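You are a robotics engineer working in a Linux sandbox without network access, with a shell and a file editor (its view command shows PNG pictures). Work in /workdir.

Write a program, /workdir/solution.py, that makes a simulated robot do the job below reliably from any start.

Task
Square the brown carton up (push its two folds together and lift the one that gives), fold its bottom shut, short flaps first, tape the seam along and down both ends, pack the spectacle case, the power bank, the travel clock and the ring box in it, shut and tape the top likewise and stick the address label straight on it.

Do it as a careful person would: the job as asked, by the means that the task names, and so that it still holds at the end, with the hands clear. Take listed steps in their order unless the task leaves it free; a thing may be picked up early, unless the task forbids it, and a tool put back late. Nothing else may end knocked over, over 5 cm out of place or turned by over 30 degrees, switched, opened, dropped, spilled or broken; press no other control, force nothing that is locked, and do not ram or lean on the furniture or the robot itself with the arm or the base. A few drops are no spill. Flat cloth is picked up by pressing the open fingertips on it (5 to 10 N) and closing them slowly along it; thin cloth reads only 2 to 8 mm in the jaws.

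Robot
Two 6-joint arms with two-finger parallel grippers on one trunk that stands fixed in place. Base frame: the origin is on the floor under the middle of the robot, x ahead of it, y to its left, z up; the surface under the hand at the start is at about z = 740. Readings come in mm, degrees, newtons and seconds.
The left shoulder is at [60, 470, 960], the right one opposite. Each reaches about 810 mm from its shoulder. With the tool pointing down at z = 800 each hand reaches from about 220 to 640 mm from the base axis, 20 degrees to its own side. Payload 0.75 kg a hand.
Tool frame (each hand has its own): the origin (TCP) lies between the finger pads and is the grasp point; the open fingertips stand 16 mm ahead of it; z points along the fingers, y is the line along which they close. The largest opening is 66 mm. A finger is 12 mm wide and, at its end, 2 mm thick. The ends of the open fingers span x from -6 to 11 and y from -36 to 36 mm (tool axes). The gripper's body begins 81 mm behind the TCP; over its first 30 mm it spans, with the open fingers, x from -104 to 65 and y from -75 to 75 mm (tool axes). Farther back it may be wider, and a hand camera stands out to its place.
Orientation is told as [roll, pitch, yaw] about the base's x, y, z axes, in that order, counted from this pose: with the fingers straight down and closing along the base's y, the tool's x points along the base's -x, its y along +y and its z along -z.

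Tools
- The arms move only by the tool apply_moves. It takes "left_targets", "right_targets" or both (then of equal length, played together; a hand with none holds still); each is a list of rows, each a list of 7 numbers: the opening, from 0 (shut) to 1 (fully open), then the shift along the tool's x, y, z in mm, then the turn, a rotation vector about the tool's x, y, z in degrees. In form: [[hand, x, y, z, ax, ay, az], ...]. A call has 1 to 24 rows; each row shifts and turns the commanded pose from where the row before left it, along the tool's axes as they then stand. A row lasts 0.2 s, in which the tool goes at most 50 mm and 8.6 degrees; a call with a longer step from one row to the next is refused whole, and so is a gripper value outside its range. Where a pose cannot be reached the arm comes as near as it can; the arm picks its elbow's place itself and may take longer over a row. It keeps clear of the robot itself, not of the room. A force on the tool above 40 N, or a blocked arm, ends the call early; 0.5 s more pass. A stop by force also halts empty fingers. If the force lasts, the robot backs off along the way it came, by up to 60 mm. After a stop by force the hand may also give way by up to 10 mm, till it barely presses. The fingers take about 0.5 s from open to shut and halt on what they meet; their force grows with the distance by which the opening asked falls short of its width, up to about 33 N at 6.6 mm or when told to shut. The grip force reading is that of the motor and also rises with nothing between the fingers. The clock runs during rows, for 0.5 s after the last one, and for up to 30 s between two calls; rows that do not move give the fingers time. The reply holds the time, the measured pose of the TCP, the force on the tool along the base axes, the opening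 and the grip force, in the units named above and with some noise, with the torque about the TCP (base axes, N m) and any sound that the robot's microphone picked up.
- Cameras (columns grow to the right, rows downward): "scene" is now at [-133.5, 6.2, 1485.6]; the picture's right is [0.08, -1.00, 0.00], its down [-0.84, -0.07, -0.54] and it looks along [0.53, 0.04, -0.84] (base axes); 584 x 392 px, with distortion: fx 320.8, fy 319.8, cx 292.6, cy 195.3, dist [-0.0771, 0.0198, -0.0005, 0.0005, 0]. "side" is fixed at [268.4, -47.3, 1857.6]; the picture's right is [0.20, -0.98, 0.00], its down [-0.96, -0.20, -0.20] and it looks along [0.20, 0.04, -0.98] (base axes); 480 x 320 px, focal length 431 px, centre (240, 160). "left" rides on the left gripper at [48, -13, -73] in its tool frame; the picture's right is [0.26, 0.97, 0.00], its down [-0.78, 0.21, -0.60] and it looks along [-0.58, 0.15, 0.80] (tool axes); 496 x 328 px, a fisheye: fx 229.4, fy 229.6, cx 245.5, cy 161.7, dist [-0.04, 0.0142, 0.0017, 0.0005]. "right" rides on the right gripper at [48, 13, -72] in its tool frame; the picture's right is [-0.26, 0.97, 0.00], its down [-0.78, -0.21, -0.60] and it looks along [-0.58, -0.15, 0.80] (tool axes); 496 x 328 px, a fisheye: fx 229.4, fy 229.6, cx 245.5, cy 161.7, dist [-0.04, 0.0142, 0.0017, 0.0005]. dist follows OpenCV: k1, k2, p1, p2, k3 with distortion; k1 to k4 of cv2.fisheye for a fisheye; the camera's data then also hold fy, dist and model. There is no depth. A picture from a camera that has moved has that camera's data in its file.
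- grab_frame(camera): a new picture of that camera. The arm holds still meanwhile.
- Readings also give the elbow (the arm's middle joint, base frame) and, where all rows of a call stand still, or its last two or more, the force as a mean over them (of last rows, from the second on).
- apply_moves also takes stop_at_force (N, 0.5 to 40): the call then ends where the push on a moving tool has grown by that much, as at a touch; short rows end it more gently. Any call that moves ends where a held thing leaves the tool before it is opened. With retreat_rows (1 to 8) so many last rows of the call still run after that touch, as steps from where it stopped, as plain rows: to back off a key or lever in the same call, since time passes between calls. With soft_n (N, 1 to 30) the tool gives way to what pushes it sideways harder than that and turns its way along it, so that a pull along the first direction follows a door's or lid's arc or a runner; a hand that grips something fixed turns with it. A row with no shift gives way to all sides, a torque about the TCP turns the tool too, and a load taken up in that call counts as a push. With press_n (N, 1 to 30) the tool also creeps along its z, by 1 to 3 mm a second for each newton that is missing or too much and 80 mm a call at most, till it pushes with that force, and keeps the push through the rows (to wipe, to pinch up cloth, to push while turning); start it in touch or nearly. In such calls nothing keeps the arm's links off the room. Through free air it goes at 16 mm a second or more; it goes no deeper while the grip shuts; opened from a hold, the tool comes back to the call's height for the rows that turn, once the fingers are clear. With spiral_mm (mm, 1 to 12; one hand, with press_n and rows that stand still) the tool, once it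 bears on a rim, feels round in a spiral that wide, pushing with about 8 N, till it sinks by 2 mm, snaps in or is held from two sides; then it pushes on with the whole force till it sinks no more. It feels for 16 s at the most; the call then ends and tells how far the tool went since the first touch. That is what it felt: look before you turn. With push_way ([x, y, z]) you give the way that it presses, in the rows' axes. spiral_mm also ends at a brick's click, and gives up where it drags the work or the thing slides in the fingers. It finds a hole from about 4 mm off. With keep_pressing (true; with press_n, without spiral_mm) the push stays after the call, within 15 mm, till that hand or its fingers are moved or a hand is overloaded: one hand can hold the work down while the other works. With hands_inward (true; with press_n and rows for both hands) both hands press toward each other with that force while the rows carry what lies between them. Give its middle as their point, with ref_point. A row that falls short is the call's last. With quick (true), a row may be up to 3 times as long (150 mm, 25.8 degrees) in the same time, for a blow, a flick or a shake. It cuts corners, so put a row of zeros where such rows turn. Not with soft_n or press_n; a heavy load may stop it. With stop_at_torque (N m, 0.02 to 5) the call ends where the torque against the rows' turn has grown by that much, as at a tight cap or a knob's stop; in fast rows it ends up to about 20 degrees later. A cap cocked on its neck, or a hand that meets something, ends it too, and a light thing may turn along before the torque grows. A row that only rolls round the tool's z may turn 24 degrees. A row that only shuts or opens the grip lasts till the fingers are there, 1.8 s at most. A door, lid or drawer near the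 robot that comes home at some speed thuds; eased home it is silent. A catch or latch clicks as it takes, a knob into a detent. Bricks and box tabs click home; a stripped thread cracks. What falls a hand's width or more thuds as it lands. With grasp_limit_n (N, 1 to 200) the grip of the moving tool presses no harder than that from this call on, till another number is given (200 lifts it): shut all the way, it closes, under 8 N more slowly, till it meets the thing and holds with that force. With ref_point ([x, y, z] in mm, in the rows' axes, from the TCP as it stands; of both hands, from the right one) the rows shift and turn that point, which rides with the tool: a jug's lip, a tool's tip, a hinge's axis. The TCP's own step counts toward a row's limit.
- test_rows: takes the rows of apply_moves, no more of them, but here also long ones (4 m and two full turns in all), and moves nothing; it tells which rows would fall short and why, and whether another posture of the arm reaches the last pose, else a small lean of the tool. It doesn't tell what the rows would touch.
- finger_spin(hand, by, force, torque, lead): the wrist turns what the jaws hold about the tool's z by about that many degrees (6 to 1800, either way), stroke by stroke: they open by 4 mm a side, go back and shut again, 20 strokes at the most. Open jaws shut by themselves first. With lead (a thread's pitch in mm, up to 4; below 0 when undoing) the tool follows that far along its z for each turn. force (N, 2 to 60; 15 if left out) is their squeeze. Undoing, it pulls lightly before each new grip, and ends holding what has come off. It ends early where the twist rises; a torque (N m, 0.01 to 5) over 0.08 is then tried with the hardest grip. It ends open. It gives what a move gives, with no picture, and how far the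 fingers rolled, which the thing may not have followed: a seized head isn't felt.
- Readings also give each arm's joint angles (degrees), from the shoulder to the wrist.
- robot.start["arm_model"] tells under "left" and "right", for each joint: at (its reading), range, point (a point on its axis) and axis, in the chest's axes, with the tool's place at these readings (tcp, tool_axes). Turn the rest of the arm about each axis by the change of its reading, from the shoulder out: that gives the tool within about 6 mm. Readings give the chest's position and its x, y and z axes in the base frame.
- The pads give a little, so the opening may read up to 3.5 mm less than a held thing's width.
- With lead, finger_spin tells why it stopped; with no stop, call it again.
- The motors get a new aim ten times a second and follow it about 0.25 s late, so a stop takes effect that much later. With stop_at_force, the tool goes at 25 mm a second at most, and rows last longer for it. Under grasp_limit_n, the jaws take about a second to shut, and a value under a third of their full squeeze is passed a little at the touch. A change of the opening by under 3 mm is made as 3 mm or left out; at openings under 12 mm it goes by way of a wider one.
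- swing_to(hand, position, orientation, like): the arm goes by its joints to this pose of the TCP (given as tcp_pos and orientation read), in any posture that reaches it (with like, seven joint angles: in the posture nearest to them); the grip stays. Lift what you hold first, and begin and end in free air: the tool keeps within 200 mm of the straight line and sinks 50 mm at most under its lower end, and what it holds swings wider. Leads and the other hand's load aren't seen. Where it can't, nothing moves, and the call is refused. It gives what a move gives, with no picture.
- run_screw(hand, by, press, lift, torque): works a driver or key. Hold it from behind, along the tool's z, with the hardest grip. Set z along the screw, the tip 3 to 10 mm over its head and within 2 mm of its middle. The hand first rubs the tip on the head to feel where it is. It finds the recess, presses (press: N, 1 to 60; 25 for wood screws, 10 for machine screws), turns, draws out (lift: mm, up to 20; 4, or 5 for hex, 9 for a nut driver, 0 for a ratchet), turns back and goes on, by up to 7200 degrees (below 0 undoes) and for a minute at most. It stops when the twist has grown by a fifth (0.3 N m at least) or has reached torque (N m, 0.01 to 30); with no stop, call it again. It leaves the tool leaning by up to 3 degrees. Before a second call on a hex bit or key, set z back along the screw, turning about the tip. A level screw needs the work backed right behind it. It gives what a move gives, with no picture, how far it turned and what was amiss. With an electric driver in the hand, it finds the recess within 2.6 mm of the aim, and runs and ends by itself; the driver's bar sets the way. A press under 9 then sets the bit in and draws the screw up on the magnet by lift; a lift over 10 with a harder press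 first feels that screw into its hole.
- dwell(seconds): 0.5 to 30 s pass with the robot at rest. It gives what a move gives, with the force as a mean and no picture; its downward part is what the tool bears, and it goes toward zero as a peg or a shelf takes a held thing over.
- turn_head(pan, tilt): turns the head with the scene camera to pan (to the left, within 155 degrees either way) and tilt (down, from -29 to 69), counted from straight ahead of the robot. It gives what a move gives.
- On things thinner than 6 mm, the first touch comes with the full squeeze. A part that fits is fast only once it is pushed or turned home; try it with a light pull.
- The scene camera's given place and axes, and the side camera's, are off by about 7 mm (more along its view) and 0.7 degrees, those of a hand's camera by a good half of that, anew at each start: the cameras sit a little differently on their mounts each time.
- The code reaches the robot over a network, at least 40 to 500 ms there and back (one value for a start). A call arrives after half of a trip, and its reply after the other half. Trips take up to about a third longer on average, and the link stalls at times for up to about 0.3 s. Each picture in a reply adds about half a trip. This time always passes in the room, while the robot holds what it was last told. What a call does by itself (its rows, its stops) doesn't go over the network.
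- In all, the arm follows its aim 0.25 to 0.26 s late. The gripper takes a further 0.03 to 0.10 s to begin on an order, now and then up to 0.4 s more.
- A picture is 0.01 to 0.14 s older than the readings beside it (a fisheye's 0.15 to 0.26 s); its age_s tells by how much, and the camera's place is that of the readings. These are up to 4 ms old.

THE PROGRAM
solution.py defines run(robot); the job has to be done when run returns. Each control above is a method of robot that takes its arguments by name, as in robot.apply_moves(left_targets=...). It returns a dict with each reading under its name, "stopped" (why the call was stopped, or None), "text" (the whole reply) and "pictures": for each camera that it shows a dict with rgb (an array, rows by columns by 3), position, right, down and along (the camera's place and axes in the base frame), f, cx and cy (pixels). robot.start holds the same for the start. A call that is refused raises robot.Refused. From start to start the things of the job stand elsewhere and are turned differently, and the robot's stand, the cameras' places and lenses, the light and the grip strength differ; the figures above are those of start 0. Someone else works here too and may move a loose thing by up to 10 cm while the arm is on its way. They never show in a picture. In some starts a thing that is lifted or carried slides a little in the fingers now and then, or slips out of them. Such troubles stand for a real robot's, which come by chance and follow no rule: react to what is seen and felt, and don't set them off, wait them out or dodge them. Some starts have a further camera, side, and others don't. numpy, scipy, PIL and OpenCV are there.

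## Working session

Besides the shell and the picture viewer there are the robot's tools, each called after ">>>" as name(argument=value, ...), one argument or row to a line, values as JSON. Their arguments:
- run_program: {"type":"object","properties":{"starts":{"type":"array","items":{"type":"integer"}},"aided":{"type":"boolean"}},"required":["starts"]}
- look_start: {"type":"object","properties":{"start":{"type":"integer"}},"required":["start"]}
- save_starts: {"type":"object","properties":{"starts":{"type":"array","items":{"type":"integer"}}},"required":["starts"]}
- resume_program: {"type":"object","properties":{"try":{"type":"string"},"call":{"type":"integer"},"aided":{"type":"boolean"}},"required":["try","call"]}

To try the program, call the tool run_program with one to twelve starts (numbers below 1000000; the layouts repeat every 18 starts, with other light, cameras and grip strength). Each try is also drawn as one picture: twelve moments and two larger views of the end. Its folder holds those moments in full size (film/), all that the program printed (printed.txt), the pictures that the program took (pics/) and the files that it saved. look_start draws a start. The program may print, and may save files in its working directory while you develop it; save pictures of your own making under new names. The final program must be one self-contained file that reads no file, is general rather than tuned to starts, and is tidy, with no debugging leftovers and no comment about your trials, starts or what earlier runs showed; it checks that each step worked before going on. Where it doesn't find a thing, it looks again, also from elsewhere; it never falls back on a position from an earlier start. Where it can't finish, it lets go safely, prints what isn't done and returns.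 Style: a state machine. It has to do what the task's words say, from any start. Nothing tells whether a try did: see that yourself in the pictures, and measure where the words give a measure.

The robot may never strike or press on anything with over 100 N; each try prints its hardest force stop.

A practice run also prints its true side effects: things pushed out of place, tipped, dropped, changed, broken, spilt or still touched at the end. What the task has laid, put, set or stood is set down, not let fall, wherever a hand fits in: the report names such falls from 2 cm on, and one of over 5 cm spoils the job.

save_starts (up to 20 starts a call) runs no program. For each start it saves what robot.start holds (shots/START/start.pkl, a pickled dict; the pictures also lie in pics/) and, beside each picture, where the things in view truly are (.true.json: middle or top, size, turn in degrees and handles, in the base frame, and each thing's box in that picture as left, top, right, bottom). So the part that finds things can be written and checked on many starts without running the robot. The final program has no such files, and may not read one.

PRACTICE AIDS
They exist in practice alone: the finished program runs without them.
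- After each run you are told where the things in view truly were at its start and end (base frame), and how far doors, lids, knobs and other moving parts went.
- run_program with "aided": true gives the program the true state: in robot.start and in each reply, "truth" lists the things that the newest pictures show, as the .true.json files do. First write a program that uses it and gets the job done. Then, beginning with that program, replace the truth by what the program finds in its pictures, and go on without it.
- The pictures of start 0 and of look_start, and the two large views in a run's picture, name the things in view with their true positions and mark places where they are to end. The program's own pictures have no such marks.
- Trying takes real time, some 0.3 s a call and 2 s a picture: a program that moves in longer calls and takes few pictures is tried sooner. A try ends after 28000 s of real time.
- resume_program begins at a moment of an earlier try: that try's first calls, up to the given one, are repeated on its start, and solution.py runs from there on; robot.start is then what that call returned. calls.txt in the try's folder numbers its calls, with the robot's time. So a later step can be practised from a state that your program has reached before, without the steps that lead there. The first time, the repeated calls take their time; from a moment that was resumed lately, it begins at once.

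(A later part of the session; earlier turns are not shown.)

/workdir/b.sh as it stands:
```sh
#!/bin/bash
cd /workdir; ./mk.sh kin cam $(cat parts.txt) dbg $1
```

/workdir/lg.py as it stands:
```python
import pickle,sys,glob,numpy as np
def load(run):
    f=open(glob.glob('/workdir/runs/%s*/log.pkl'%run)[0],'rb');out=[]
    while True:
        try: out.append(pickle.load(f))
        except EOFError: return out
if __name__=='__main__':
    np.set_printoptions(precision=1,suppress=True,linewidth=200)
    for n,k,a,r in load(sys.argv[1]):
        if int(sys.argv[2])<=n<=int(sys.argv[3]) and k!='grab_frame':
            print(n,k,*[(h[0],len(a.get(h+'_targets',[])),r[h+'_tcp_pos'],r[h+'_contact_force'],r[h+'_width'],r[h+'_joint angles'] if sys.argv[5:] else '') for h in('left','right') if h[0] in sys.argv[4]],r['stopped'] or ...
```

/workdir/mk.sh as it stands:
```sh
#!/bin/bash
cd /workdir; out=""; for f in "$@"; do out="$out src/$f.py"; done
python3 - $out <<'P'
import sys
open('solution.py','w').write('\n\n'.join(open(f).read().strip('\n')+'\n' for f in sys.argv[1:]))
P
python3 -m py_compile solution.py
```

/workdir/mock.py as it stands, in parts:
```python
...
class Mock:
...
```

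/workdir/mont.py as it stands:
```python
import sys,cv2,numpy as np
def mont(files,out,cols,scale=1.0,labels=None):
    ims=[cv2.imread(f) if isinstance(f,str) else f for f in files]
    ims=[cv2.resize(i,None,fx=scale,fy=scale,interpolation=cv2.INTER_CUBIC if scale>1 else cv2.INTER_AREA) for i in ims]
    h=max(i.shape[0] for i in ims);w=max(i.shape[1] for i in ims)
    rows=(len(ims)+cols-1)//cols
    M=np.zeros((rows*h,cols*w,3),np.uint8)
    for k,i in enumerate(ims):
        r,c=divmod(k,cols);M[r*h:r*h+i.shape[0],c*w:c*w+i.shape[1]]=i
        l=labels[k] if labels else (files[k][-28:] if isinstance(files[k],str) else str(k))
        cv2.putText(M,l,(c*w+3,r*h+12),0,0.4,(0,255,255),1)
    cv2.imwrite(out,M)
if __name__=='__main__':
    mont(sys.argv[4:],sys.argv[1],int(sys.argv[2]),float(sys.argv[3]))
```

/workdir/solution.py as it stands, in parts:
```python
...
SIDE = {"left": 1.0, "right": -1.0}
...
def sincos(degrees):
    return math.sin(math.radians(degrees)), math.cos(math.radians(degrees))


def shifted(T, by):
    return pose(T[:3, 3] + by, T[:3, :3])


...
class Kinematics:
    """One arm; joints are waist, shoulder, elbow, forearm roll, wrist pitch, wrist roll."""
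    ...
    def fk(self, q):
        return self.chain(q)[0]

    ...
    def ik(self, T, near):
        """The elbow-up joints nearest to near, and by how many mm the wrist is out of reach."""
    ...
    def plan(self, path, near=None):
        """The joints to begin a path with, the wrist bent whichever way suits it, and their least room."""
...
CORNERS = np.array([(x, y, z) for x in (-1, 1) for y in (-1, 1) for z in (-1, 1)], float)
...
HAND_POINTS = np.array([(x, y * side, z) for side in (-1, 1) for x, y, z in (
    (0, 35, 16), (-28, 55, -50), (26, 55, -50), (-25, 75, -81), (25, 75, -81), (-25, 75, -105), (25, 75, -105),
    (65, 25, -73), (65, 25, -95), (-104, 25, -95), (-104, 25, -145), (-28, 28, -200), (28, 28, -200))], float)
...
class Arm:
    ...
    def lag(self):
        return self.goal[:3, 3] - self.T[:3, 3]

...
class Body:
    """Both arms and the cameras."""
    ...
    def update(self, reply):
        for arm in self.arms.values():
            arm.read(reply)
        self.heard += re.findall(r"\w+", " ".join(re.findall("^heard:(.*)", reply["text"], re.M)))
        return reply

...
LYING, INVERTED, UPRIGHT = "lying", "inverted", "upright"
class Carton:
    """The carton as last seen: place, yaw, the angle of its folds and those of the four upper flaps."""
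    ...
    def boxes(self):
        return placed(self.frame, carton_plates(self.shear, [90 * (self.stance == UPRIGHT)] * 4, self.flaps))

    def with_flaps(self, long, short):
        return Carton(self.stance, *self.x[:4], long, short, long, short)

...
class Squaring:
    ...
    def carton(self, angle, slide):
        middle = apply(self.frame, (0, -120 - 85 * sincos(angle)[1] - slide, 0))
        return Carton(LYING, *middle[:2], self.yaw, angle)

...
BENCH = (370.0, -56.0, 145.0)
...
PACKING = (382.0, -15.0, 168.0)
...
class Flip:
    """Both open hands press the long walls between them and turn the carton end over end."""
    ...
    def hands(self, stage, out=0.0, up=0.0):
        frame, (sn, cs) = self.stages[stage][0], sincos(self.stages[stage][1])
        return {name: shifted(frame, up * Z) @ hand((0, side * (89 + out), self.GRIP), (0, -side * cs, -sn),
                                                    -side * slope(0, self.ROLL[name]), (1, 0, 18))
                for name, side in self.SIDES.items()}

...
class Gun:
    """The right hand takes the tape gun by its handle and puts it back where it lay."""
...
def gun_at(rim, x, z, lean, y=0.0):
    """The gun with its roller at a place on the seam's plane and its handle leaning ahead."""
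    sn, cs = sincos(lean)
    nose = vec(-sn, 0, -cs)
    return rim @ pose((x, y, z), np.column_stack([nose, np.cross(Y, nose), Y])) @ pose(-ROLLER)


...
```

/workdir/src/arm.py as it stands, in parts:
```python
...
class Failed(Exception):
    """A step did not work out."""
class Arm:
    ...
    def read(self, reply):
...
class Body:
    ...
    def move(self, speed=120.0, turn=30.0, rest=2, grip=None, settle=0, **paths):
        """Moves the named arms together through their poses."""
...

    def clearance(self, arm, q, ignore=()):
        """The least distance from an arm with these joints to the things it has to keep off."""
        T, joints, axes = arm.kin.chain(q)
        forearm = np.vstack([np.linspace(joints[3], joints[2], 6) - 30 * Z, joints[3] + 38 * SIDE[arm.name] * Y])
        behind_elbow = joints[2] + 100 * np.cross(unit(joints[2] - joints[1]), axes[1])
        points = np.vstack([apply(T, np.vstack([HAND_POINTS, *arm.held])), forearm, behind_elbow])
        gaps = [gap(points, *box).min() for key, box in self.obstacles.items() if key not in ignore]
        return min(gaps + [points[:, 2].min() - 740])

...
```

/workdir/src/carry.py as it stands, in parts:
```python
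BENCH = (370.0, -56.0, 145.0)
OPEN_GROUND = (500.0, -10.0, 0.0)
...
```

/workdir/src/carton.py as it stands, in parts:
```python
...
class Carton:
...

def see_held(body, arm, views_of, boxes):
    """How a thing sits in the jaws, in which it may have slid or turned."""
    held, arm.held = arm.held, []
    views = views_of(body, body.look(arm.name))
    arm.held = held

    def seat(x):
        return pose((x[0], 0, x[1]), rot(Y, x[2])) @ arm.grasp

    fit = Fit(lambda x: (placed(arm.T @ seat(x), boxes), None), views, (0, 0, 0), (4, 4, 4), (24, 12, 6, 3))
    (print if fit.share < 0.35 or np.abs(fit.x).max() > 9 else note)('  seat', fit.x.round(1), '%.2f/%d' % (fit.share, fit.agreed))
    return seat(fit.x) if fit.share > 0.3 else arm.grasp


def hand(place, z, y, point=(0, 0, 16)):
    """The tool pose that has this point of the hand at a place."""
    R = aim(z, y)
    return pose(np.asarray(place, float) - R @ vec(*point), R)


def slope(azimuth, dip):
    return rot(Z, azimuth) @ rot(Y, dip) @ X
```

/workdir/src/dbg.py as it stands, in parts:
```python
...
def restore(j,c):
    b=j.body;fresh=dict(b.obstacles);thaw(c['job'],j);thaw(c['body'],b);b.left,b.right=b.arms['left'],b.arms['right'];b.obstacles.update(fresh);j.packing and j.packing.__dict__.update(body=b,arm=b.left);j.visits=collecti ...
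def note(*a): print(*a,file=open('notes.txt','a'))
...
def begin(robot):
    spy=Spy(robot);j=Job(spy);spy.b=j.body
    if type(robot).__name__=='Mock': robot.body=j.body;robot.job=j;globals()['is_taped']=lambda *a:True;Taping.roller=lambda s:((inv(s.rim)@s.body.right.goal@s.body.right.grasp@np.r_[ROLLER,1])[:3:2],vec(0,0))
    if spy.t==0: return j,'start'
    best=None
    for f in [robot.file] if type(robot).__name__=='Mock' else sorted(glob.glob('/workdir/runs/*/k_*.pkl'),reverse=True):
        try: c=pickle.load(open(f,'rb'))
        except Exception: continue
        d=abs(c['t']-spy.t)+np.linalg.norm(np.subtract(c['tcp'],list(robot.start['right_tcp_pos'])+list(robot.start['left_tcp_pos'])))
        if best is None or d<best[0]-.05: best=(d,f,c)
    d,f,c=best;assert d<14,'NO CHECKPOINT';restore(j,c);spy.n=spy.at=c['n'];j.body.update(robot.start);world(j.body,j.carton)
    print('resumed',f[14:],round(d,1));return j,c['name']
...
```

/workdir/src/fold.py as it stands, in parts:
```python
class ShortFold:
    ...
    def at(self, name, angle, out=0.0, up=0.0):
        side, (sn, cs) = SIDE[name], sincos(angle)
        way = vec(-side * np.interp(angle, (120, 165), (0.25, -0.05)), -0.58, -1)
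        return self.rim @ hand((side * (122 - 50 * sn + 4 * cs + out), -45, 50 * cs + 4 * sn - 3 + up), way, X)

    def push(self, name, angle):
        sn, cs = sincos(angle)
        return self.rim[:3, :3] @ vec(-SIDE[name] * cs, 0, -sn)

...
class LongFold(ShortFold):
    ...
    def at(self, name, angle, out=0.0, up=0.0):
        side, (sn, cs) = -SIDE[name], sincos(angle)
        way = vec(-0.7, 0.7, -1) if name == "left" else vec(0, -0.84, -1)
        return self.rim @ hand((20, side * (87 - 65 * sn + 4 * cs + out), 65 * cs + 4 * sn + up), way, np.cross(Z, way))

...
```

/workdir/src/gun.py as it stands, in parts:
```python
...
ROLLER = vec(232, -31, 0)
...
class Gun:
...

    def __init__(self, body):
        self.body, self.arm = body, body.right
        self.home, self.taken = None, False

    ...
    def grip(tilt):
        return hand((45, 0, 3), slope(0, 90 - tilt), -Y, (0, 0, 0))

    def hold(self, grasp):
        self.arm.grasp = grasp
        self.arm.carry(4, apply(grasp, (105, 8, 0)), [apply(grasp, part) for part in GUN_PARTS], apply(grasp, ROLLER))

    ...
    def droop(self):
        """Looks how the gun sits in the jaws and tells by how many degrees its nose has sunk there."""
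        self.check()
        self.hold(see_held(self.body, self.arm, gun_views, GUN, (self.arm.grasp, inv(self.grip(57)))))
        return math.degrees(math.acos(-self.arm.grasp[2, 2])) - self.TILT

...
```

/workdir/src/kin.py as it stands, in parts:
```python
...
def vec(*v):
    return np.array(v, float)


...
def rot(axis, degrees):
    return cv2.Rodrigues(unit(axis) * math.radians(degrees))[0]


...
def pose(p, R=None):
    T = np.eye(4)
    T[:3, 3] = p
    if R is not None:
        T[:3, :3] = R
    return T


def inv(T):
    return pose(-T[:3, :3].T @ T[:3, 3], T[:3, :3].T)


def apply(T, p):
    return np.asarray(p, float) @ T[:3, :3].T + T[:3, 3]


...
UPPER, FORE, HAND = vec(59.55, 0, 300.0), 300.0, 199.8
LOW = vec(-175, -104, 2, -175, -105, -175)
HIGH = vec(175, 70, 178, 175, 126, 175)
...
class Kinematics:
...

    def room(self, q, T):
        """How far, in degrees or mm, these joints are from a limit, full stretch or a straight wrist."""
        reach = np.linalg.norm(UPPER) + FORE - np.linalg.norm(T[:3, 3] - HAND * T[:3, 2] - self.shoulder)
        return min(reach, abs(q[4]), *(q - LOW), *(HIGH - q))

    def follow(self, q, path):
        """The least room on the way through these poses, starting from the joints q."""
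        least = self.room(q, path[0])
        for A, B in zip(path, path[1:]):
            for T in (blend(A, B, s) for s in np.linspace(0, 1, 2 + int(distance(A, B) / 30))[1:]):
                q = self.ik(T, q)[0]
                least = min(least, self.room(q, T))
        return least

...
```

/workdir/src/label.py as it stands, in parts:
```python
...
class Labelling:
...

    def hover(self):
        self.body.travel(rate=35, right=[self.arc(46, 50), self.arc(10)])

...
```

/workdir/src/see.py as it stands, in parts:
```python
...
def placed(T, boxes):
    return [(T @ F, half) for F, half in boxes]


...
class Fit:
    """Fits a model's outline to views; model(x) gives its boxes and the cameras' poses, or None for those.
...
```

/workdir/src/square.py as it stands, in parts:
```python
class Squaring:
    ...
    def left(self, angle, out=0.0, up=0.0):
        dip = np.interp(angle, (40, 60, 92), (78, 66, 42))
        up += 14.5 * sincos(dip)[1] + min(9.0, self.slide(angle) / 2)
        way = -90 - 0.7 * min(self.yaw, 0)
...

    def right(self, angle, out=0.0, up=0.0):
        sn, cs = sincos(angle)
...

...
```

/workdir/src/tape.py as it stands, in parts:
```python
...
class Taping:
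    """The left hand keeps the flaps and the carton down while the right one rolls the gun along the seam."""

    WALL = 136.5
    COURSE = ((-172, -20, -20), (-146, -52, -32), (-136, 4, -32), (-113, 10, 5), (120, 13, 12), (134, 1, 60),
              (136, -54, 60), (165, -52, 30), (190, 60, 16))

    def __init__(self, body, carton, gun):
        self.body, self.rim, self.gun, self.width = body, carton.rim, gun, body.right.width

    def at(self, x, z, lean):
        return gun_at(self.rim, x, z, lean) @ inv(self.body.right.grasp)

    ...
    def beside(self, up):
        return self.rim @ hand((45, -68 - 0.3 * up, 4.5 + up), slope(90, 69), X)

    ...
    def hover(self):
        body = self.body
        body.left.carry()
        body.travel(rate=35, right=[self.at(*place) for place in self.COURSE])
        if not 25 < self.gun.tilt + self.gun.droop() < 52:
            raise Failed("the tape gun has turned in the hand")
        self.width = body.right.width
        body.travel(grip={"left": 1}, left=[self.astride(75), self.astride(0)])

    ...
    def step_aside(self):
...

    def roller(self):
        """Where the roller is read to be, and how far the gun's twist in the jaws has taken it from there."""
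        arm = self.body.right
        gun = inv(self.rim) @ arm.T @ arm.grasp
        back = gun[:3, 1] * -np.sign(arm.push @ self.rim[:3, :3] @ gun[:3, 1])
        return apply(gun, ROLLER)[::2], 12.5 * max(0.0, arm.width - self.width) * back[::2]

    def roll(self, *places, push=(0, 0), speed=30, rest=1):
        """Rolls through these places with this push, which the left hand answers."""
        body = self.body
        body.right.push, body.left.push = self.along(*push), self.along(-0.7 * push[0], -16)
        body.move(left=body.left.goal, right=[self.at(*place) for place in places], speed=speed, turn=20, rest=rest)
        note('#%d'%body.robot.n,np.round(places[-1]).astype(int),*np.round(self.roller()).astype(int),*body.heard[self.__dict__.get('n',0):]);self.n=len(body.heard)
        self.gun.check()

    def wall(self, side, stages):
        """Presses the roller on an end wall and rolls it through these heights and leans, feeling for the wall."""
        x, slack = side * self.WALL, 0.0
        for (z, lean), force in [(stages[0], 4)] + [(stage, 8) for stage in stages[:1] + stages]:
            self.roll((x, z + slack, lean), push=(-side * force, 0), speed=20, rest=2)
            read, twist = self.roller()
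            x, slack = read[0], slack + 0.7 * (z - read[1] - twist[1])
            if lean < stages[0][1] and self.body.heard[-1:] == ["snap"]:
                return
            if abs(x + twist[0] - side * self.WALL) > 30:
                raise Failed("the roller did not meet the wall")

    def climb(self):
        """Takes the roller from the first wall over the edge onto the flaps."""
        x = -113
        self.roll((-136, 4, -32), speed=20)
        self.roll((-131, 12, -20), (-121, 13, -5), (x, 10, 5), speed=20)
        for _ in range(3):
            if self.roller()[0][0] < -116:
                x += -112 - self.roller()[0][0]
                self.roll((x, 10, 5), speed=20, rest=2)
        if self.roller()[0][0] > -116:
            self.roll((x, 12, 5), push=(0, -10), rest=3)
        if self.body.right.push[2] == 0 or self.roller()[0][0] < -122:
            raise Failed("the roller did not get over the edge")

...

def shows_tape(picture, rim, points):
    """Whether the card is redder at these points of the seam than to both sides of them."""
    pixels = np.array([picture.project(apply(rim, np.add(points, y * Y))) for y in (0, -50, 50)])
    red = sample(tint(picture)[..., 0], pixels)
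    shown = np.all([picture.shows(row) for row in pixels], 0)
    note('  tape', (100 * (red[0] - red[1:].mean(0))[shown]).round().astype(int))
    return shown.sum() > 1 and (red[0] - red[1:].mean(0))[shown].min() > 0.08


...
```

```bash
cd /workdir; cat > ed.py <<'E'
def sub(f,a,b,n=1):
    p='/workdir/src/%s.py'%f.replace('src/','').replace('.py','');s=open(p).read()
    if a not in s: print('!!! NOT FOUND',f,a[:70]);return
    open(p,'w').write(s.replace(a,b) if n==0 else s.replace(a,b,n))
def cut(f,a,b,new):
    "replace from the start of a up to the start of b"
    p='/workdir/src/%s.py'%f;s=open(p).read()
    if a not in s or (b and b not in s[s.index(a):]): print('!!! NOT FOUND',f,a[:70]);return
    i=s.index(a);j=s.index(b,i) if b else len(s);open(p,'w').write(s[:i]+new+s[j:])
E
python3 - <<'E'
from ed import sub,cut
sub('arm','def clearance(self, arm, q, ignore=()):','def clearance(self, arm, q, ignore=(), floor=740):')
sub('arm','points[:, 2].min() - 740','points[:, 2].min() - floor')
sub('carton','''def see_held(body, arm, views_of, boxes):
    """How a thing sits in the jaws, in which it may have slid or turned."""''','''def see_held(body, arm, views_of, boxes, *others):
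    """How a thing sits in the jaws, in which it may have slid or turned; others are further likely seats."""''')
cut('carton','    def seat(x):','\n\ndef hand(','''    def seat(x, guess):
        return pose((x[0], 0, x[1]), rot(Y, x[2])) @ guess

    fits = [(Fit(lambda x: (placed(arm.T @ seat(x, guess), boxes), None), views, (0, 0, 0), (4, 4, 4), (24, 12, 6, 3)),
             guess) for guess in (arm.grasp, *others)]
    fit, guess = max(fits, key=lambda found: found[0].share)
    (print if fit.share < 0.3 else note)('  seat', *['%s %.2f' % (f.x.round(), f.share) for f, _ in fits], 'tilt %.0f' % math.degrees(math.acos(-seat(fit.x, guess)[2, 2])), inv(seat(fit.x, guess))[:3:2, 3].round())
    return seat(fit.x, guess) if fit.share > 0.28 else arm.grasp
''')
sub('gun','(self.arm.grasp, inv(self.grip(57))))','inv(self.grip(57)))')
sub('carry','BENCH = (370.0, -56.0, 145.0)','BENCH = (364.0, -100.0, 143.0)')
cut('fold','        way = vec(-side * np.interp','\n    def push','''        way = vec(-side * np.interp(angle, (120, 165), (0.25, -0.05)), side * 0.58, -1)
        place = side * (122 - 50 * sn + 4 * cs + out), side * 45, 50 * cs + 4 * sn - 3 + up
        return self.rim @ hand(place, way, -side * X)
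''')
sub('fold','vec(0, -0.84, -1)','vec(0.4, -0.78, -1)')
cut('tape','    COURSE =','\n    def __init__','''    COURSE = ((-168, -30, -25), (-146, -52, -38), (-136, 4, -38), (-113, 20, 5), (120, 13, 12), (134, 1, 60),
              (136, -54, 60), (165, -52, 30), (175, 40, 10))
''')
sub('tape','hand((45, -68 - 0.3 * up, 4.5 + up), slope(90, 69), X)','hand((52, -68 - 0.3 * up, 4.5 + up), slope(100, 67), slope(10, 0))')
sub('tape','    def hover(self):','''    def lean(self, side, leans):
        """The first of these leans at an end wall that leaves the arm some reach."""
        for lean in leans:
            if self.body.right.kin.reach(self.at(side * self.WALL, 0, lean)) > 14:
                break
        return lean

    def hover(self):''')
sub('tape','if not 25 < self.gun.tilt + self.gun.droop() < 52:','if abs(self.gun.droop()) > 20:')
cut('tape','    def roller(self):','\n    def roll(','''    def pried(self):
        """By how much the gun, twisting under a push on its roller, has pried the jaws apart."""
        return max(0.0, self.body.right.width - self.width)

    def roller(self, side=-1):
        """Where the roller is read to be, and how far the gun's twist has taken it from there to one side."""
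        arm = self.body.right
        gun = inv(self.rim) @ arm.T @ arm.grasp
        return apply(gun, ROLLER)[::2], 12.5 * self.pried() * side * np.sign(gun[0, 1]) * gun[:3:2, 1]
''')
sub('tape',"*np.round(self.roller()).astype(int),","np.round(self.roller()[0]).astype(int),'%.1f'%self.pried(),")
sub('tape','''self.roller()
            x, slack = read[0], slack''','''self.roller(side)
            x, slack = read[0] + side * 12 * max(0.0, self.pried() - 1.5), slack''')
sub('tape','if abs(x + twist[0] - side','if abs(read[0] + twist[0] - side')
cut('tape','    def climb(self):','\n\ndef shows_tape','''    def climb(self, lean):
        """Takes the roller from the first wall over the edge and presses it on the flaps."""
        x, z = -113, 20
        self.roll((-137, 5, lean), speed=20)
        self.roll((-135, 16, -24), (-125, z, -8), (x, z, 5), speed=20)
        for _ in range(4):
            behind = -113 - sum(self.roller())[0]
            if behind < 4:
                return self.roll((x, 13, 5), push=(0, -10), speed=15, rest=3)
            x, z = x + min(behind, 12), z + 5 * (self.pried() > 0.8)
            self.roll((x, z, 5), speed=20, rest=2)
        raise Failed("the roller did not get over the edge")

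    def tape(self):
        body = self.body
        body.heard.clear()
        first, last = self.lean(-1, (-40, -37, -34, -31)), self.lean(1, (62, 59, 56))
        self.hold()
        self.roll((-148, -52, first), speed=40)
        self.roll((-137, -52, first), speed=15)
        self.wall(-1, [(z, first) for z in (-52, -38, -22, -4)])
        self.climb(first)
        self.roll((-20, 13, 8), push=(0.5, -10))
        self.step_aside()
        self.roll((120, 13, 12), push=(0, -10), rest=2)
        self.roll((121, 13, 25), speed=15)
        self.roll((130, 10, 45), (134, 1, last), (132, -7, last), speed=20)
        self.wall(1, [(z, last) for z in (-8, -22, -38, -52)] + [(-52, lean) for lean in (50, 43, 39, 36)])
        self.roll((165, -52, 30))
        self.roll((182, -30, 17), self.COURSE[-1])
        body.left.push = np.zeros(3)
        body.move(left=[self.beside(0), self.beside(45)], speed=50)
''')
cut('kin','    def room(self','\n    def follow','''    def reach(self, T):
        """By how many mm the arm is short of full stretch at this pose."""
        return np.linalg.norm(UPPER) + FORE - np.linalg.norm(T[:3, 3] - HAND * T[:3, 2] - self.shoulder)

    def room(self, q, T):
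        """How far, in degrees or mm, these joints are from a limit, full stretch or a straight wrist."""
        return min(self.reach(T), abs(q[4]), *(q - LOW), *(HIGH - q))
''')
sub('dbg','Taping.roller=lambda s:','Taping.roller=lambda s,side=0:')
sub('dbg',"type(j.gun) is Gun else","type(j.gun) is Gun and hasattr(j.gun,'home') else")
E
./b.sh main; cat mocks.sh; ./mocks.sh 9 16 2>&1 | cut -c1-150; grep -v "^  seat" runs/095_start58/printed.txt | head -8; grep -n -A12 "== take_good" runs/095_start58/notes.txt | head -16 | cut -c1-100
```

```text
#!/bin/bash
# mock several starts up to the end, 2 at a time; print only warnings
cd /workdir; echo "$@" | tr ' ' '\n' | OMP_NUM_THREADS=1 OPENBLAS_NUM_THREADS=1 xargs -P2 -I{} sh -c 'python3 mock.py {} > /tmp/mock_{}.txt 2>&1'
for i in "$@"; do echo "-- $i"; grep -v 'seat\|^cal\|label right\|laid' /tmp/mock_$i.txt | cut -c1-130; done
-- 9
TIGHT 194 right -5 wall -5 [-31  -4 138  58  56  55]
ROOM left -1 [31. 67. 40. 80. 93. 72.]
LIMIT left [32.  70.  39.7 79.8 91.8 69.7] 0
TIGHT 487 right -5 wall -5 [-31  -4 138  58  56  55]
done
mock done t=1263 calls=597
-- 16
TIGHT 98 right -15 carton 7 [  71   -9  157 -108   47  152]
ROOM left -4 [31. 69. 36. 80. 93. 74.]
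LIMIT left [32.  70.6 35.9 79.8 92.4 72.9] 0
done
mock done t=1200 calls=561
FAILED stow: the spectacle case did not go down freely 327
FAILED stow: the spectacle case did not go down freely 342
FAILED stow: the spectacle case did not go down freely 361
FAILED stow: the spectacle case did not go down freely 376
not done: pack the spectacle case, pack the power bank, pack the travel clock, pack the ring box, fold the top shut, tape the top, stick the label on straight
87:== take_good 291
88-  power scene [530.9 358.4  13. ] 0.92 1.00/16
89-  trave scene [310.2 361.3  38.5] 0.95 0.82/14
90-  ring  scene [584.6 264.8  -8.4] 0.88 1.00/14
91-  spect scene [346.4 269.1  -0.3] 0.96 0.96/23
92-  spect left [346.2 266.8  -2.8] 1.00 0.39/31
93-  spect left [346.  268.   -2.4] 0.96 0.39/32
94-== stow 313
95-  seat [ 3.7  3.1 -4.7] 0.57/38
96-  see 382 -14 167 93 0.75/52
97-  seat [-0.3 -0.6  0.1] 0.58/38
98-  see 382 -13 168 93 0.92/61
99-  seat [ 0.3 -0.1 -0.1] 0.57/38
```

```bash
cd /workdir; python3 lg.py 095_start58 316 327 l | cut -c1-120; python3 - <<'E'
from lg import *
from solution import *
K=Kinematics('left')
for n,k,a,r in load('095_start58'):
    if n in (322,323,324,325,326): print(n,K.fk(r['left']['goal'])[:3,3].round(),r['left_ft_torque'],r['left_orientation'])
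E
ls runs/095_start58/pics | awk -F_ '$1>=314 && $1<=345' | grep png | tr '\n' ' '; cat > a6.py <<'E'
from solution import *
import mock
class B: pass
b=Body(mock.Mock(9))
for bench in ((370,-56,145),BENCH):
    f=Flip(b,Carton(INVERTED,*bench))
    for n in SIDE:
        k=b.arms[n].kin;P=[f.hands(0,25,40)[n]]+[f.hands(s)[n] for s in range(len(f.stages))];q,room=k.plan(P);o=[]
        for T in P: q=k.ik(T,q)[0];o.append('%d/%d/%d'%(k.reach(T),abs(q[4]),min(*(q-LOW),*(HIGH-q))))
        print(n,*o)
E
python3 a6.py
```

```text
316 apply_moves ('l', 15, [359.9, -36.0, 983.1], [1.0, -1.4, -1.1], 53.2, '') 
317 dwell ('l', 0, [359.9, -36.0, 983.2], [0.5, -0.3, -1.8], 53.2, '') 
320 apply_moves ('l', 3, [358.7, -37.9, 989.1], [-0.7, 1.1, -1.5], 53.2, '') 
321 apply_moves ('l', 3, [360.4, -37.4, 986.4], [-3.7, 4.8, -3.9], 53.2, '') 
322 apply_moves ('l', 14, [361.6, -37.1, 888.0], [-6.6, 7.6, -3.8], 53.2, '') 
323 apply_moves ('l', 3, [362.8, -38.6, 888.6], [-8.6, 10.1, -3.8], 53.2, '') 
324 apply_moves ('l', 10, [364.3, -37.3, 816.1], [-2.7, 3.6, -1.4], 53.2, '') 
325 apply_moves ('l', 6, [364.9, -43.7, 799.3], [-5.4, 9.0, 4.4], 53.2, '') 
326 apply_moves ('l', 24, [363.8, -36.9, 982.0], [0.7, -1.0, -7.2], 53.2, '') 
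327 apply_moves ('l', 1, [362.8, -37.7, 982.7], [0.7, 2.4, -3.0], 53.2, '') 
322 [363. -39. 887.] [-0.35, -0.12, 0.06] [-0.4, -19.8, -102.7]
323 [363. -39. 887.] [-0.31, -0.13, 0.1] [-0.1, -20.0, -102.9]
324 [363. -38. 817.] [-0.1, -0.07, 0.01] [-0.4, -20.0, -102.6]
325 [363. -38. 784.] [-0.73, -0.09, 0.02] [0.8, -21.5, -103.0]
326 [361. -37. 987.] [-0.31, -0.13, 0.11] [8.8, -27.8, -106.2]
332_scene.png 333_scene.png 334_scene.png 339_left.png 342_left.png left 44/93/10 43/90/5 46/90/9 75/86/18 116/82/27 138/84/28 147/81/30 165/76/26 166/74/21 161/75/18
right 415/72/9 381/78/9 388/72/9 385/65/22 372/64/32 337/72/32 303/68/36 291/69/35 288/72/31 281/73/26
left 16/92/1 15/89/-2 17/90/0 51/84/13 100/80/24 130/83/27 145/81/30 165/76/26 166/74/21 161/75/18
right 452/79/9 417/85/10 425/79/9 417/69/22 395/67/27 348/73/31 306/69/35 291/69/35 288/72/31 281/73/26
```

```bash
cd /workdir; cat vis.py | head -30; python3 - <<'E'
from lg import *
from solution import *
np.set_printoptions(precision=0,suppress=True,linewidth=200)
import pickle
for run,calls in (('095_start58',(325,)),):
  c=pickle.load(open(glob.glob('runs/%s/k_stow_313.pkl'%run)[0],'rb'));a=c['body']['arms']['left'];K=Kinematics('left');K.__dict__.update({k:v for k,v in a['kin'].items() if k!='__c'})
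  F=Carton(UPRIGHT,382,-14,167).frame
  for n,k,ar,r in load(run):
    if n in calls:
        T=K.fk(np.delete(r['left_joint angles'],2)+a['offset']);print(apply(inv(F)@T,(0,0,0)),(inv(F)@T)[:3,:3].round(2).tolist())
        for p,q in zip(HAND_POINTS[:13],apply(inv(F)@T,HAND_POINTS[:13])): print(p,q,end='; ')
E
for s in 56 66 67 69; do grep -A1 -m1 "== stow" runs/095_start$s/notes.txt | tail -1; done; python3 mont.py /tmp/m.png 2 1.3 runs/095_start58/pics/339_left.png runs/095_start58/pics/342_left.png
```

```text
import os,sys;sys.argv[0].startswith("lg") or os.path.exists("/workdir/v/m.png") and os.remove("/workdir/v/m.png")
import dev;from dev import *
import pickle,glob,json,os
dev.load(*open('/workdir/parts.txt').read().split(),'dbg');globals().update({k:v for k,v in vars(dev).items() if not k.startswith('_')})
from lg import load as loadlog
class Replay:
    """A robot that serves the saved pictures of a run: use(call) before looking."""
    def __init__(s,run,ck=None):
        s.dir=glob.glob('/workdir/runs/%s*'%run)[0];s.log=loadlog(run);s.grabs=[i for i,l in enumerate(s.log) if l[1]=='grab_frame']
        fs=sorted(glob.glob(s.dir+'/pics/*.png'),key=lambda f:int(os.path.basename(f).split('_')[0]));s.files=fs[-len(s.grabs):]
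        s.c=pickle.load(open(sorted(glob.glob('/workdir/runs/%s*/k_*.pkl'%(ck or run)))[0],'rb'));s.start=[l[3] for l in s.log if l[1]!='grab_frame'][0]
        s.j=Job(s);restore(s.j,s.c);s.b=s.j.body
    def use(s,k):
        s.k=k;prior=[l[3] for l in s.log[:s.grabs[k]] if l[1]!='grab_frame']
        if prior: s.now=prior[-1];s.b.update(s.now)
        return s.b
    def dwell(s,seconds): return s.now
    def grab_frame(s,camera):
        f=s.files[s.k];assert camera in f,f;d=json.load(open(f[:-4]+'.json'));d['rgb']=cv2.imread(f)[...,::-1].copy()
        d.update(getattr(s,'lens',{}).get(camera,{}));return dict(pictures={camera:d})
def overlay(P,boxes,box=None,k=3,like=None):
    im=P.rgb[...,::-1].copy() if like is None else np.dstack([(like*255).astype('uint8')]*3)
    im=(255*(im/255.)**.7).astype('uint8');im[P.clear==0]//=2;im=cv2.resize(im,None,fx=k,fy=k,interpolation=cv2.INTER_CUBIC)
    for p in outline(P,boxes,4)[2]: cv2.circle(im,tuple(np.round((p+.5)*k-.5).astype(int)),1,(0,0,255),-1)
    return im if box is None else im[box[2]*k:box[3]*k,box[0]*k:box[1]*k]
[ 8. 31.  9.] [[0.0, -1.0, -0.02], [-0.93, -0.01, 0.37], [-0.37, 0.02, -0.93]]
[  0. -35.  16.] [43. 38. -6.]; [-28. -55. -50.] [64. 39. 65.]; [ 26. -55. -50.] [ 64. -11.  45.]; [-25. -75. -81.] [84. 25. 93.]; [ 25. -75. -81.] [ 84. -21.  74.]; [ -25.  -75. -105.] [ 85.  16. 115.]; [  25.  -75. -105.] [ 85. -30.  96.]; [ 65. -25. -73.] [ 34. -56.  52.]; [ 65. -25. -95.] [ 35. -64.  73.]; [-104.  -25.  -95.] [ 35.  93. 136.]; [-104.  -25. -145.] [ 36.  74. 182.]; [ -28.  -28. -200.] [ 40. -17. 205.]; [  28.  -28. -200.] [ 40. -69. 184.];   seat [ 1.2 -0.8  0.9] 0.74/51
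  seat [ 1.9  2.1 -0.9] 0.56/40
  seat [-2.7  1.5  1. ] 0.68/40
  seat [-1.6  2.4 -0.8] 0.59/40
```

View /tmp/m.png

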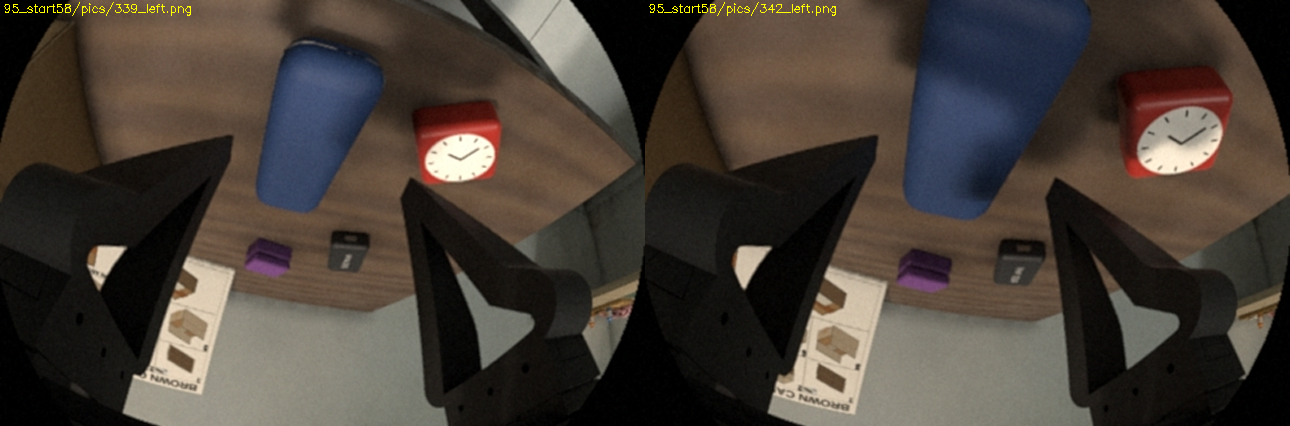

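```bash
cd /workdir; python3 - <<'E'
from ed import sub,cut
sub('goods','''        self.hold(inv(see_held(self.body, self.arm, self.good.views, self.good.boxes)))
''','''        self.hold(inv(see_held(self.body, self.arm, self.good.views, self.good.boxes)))
        self.grip = shifted(self.good.grip, (self.grip - self.good.grip)[:3, 3] * (0.5, 0, 1))
''')
sub('goods','''        self.grip, self.place = good.grip, None
''','''        self.grip, self.place, self.aside = good.grip, None, np.zeros(3)
''')
sub('goods','slot = carton.frame @ self.good.slot\n','slot = shifted(carton.frame @ self.good.slot, self.aside)\n')
sub('goods','''> 9:
                body.move(left=top''','''> 9:
                self.aside = np.clip(self.aside - self.arm.lag() * (0.7, 0.7, 0), -7, 7)
                body.move(left=top''')
E
./b.sh main; cat > a6.py <<'E'
from solution import *
import mock,itertools
b=Body(mock.Mock(9))
def flip(bench,off,dip):
    c=Carton(INVERTED,*bench);out=[]
    for n,side in Flip.SIDES.items():
        sn,cs=sincos(dip if n=='left' else 9)
        P=[shifted(c.frame,up*Z)@hand((off,side*(89+o),-17),(0,-side*cs,-sn),-side*slope(0,Flip.ROLL[n]),(1,0,18)) for o,up in((25,40),(10,0),(0,0),(0,25))]
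        k=b.arms[n].kin;q,room=k.plan(P);o=[]
        for T in P: q=k.ik(T,q)[0];o.append((k.reach(T),min(*(q-LOW),*(HIGH-q)),b.clearance(b.arms[n],q)))
        out.append('%s %d/%d/%d'%(n[0],*np.min(o,0)))
    return out
for bench in ((370,-56,145),(364,-100,143),(364,-88,143),(358,-88,143.5),(358,-80,144)):
    c=Carton(INVERTED,*bench);k=b.right.kin
    print(bench,[int(k.reach(gun_at(c.rim,*p)@Gun.grip(57))) for p in((-136,0,-40),(-136,0,-34),(136,0,62),(136,0,56))],end=' | ')
    for off,dip in((0,9),(0,14),(15,14)): print(off,dip,*flip(bench,off,dip),end=' | ')
    print()
E
python3 a6.py; grep -h -B1 "== fold_short" runs/095_start*/notes.txt | grep see | cut -c1-26 | tr '\n' ' '
```

```text
(370, -56, 145) [-6, 1, 2, 8] | 0 9 l 42/5/5 r 381/9/5 | 0 14 l 45/8/21 r 381/9/5 | 15 14 l 59/11/14 r 382/9/1 | 
(364, -100, 143) [15, 24, 29, 35] | 0 9 l 14/-2/32 r 417/1/1 | 0 14 l 16/0/36 r 417/1/1 | 15 14 l 31/4/29 r 418/9/-2 | 
(364, -88, 143) [14, 23, 18, 24] | 0 9 l 21/0/22 r 409/9/1 | 0 14 l 23/2/27 r 409/9/1 | 15 14 l 38/6/23 r 409/9/-2 | 
(358, -88, 143.5) [17, 25, 20, 26] | 0 9 l 28/2/21 r 413/9/1 | 0 14 l 30/4/26 r 413/9/1 | 15 14 l 45/8/22 r 413/9/-5 | 
(358, -80, 144) [13, 21, 16, 22] | 0 9 l 35/3/13 r 407/9/1 | 0 14 l 37/6/22 r 407/9/1 | 15 14 l 52/9/21 r 407/9/-3 | 
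```

```bash
cd /workdir; python3 - <<'E'
from ed import sub,cut
sub('carry','BENCH = (364.0, -100.0, 143.0)','BENCH = (364.0, -90.0, 143.3)')
cut('carry','    GRIP, SIDES','\n    def hover','''    GRIP, SIDES, ROLL = vec(10, 0, -13), {"left": -1, "right": 1}, {"left": 0, "right": 15}
    STAGES = ((0, 0, 0), (0, 0, 25), (15, 0.15, 55), (45, 0.4, 85), (90, 0.7, 80), (135, 0.9, 70), (165, 1, 5),
              (180, 1, -38), (180, 1, -58.5))

    def __init__(self, body, carton):
        self.body, self.stages = body, []
        start, end = apply(carton.frame, self.GRIP), apply(Carton(UPRIGHT, *PACKING).frame, -self.GRIP)
        for turn, share, rise in self.STAGES:
            place = start + np.r_[share * (end - start)[:2], rise]
            axes = rot(Z, carton.yaw + share * (PACKING[2] - carton.yaw)) @ rot(Y, turn)
            self.stages.append((pose(place, axes) @ pose(-self.GRIP), 12 * sincos(turn)[1]))

    def hands(self, stage, out=0.0, up=0.0):
        frame, (sn, cs) = self.stages[stage][0], sincos(self.stages[stage][1])
        return {name: shifted(frame, up * Z) @ hand(self.GRIP + side * (89 + out) * Y, (0, -side * cs, -sn),
                                                    -side * slope(0, self.ROLL[name]), (1, 0, 18))
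                for name, side in self.SIDES.items()}
''')
sub('job','/ (14, 14, 3.5)','/ (11, 11, 3)')
E
./b.sh main; for s in 54 55 56 57 63 66 67 69; do awk '/see/{l=$2" "$3" "$4} /== fold_short/{printf "%s; ", l} /== take_gun/{printf "(%s) ", l}' runs/095_start$s/notes.txt; echo; done | cut -c1-100; cat > a6.py <<'E'
from solution import *
import mock
b=Body(mock.Mock(9))
f=Flip(b,Carton(INVERTED,*BENCH))
for n in SIDE:
    k=b.arms[n].kin;P=[f.hands(0,25,40)[n]]+[f.hands(s)[n] for s in range(len(f.stages))];q,room=k.plan(P);o=[]
    for T in P: q=k.ik(T,q)[0];o.append('%d/%d/%d'%(k.reach(T),min(*(q-LOW),*(HIGH-q)),b.clearance(b.arms[n],q)))
    print(n,*o)
C=Carton(INVERTED,0,0,0);pts=apply(inv(C.frame),np.vstack([apply(F,h*CORNERS) for F,h in C.with_flaps(90,90).boxes()]))
print([int(apply(F,pts)[:,2].min()-740) for F,_ in f.stages])
E
python3 a6.py;  ./mocks.sh 0 12 2>&1 | cut -c1-150
```

```text
364 -57 148; (359 -57 148) (359 -57 148) (359 -57 148) (359 -57 148) 
367 -57 145; (365 -59 145) (365 -59 145) (365 -59 145) (365 -59 145) 
369 -54 146; (368 -55 145) 366 -59 145; (364 -62 144) 
368 -54 146; (362 -54 146) (362 -54 145) 
369 -55 147; (367 -55 146) 
369 -56 146; (366 -58 145) 371 -60 145; (369 -63 145) 
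368 -58 146; (367 -60 146) 368 -57 146; (365 -62 145) 
369 -56 145; (367 -57 145) 365 -61 146; (362 -68 144) 
left 34/9/59 33/5/29 35/8/49 67/18/70 112/27/99 128/26/93 132/28/100 153/26/43 158/21/6 153/18/-9
right 446/9/1 414/9/9 419/9/16 410/23/45 390/28/71 342/31/60 294/37/75 282/39/41 281/32/22 275/28/2
[0, 25, 30, 42, 89, 69, 36, 19, -1]
-- 0
done
mock done t=1202 calls=563
-- 12
done
mock done t=1172 calls=557
```

```bash
cd /workdir; cat >> a6.py <<'E'
for g,dip in((17,9),(13,12),(15,12)):
  sn,cs=sincos(dip);F=Carton(UPRIGHT,*PACKING).frame
  for n,side in Flip.SIDES.items():
    T=F@pose((0,0,0),rot(Y,180))@hand((10,side*89,-g),(0,-side*cs,sn),-side*slope(0,Flip.ROLL[n]),(1,0,18));P=apply(T,HAND_POINTS);print(g,dip,n,P[np.argsort(P[:,2])[:3]].round().astype(int).tolist(),P[[20,22],1:].round().tolist())
E
python3 a6.py | tail -6
```

```text
17 9 left [[407, 173, 761], [456, 162, 761], [460, 184, 764]] [[162.0, 761.0], [158.0, 931.0]]
17 9 right [[345, -201, 756], [340, -222, 760], [392, -209, 769]] [[-201.0, 756.0], [-188.0, 921.0]]
13 12 left [[407, 175, 762], [456, 165, 762], [460, 186, 766]] [[165.0, 762.0], [152.0, 932.0]]
13 12 right [[344, -203, 758], [340, -224, 762], [392, -211, 770]] [[-203.0, 758.0], [-182.0, 922.0]]
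15 12 left [[407, 175, 764], [456, 165, 764], [460, 186, 768]] [[165.0, 764.0], [152.0, 934.0]]
15 12 right [[344, -203, 760], [340, -224, 764], [392, -211, 772]] [[-203.0, 760.0], [-182.0, 924.0]]
```

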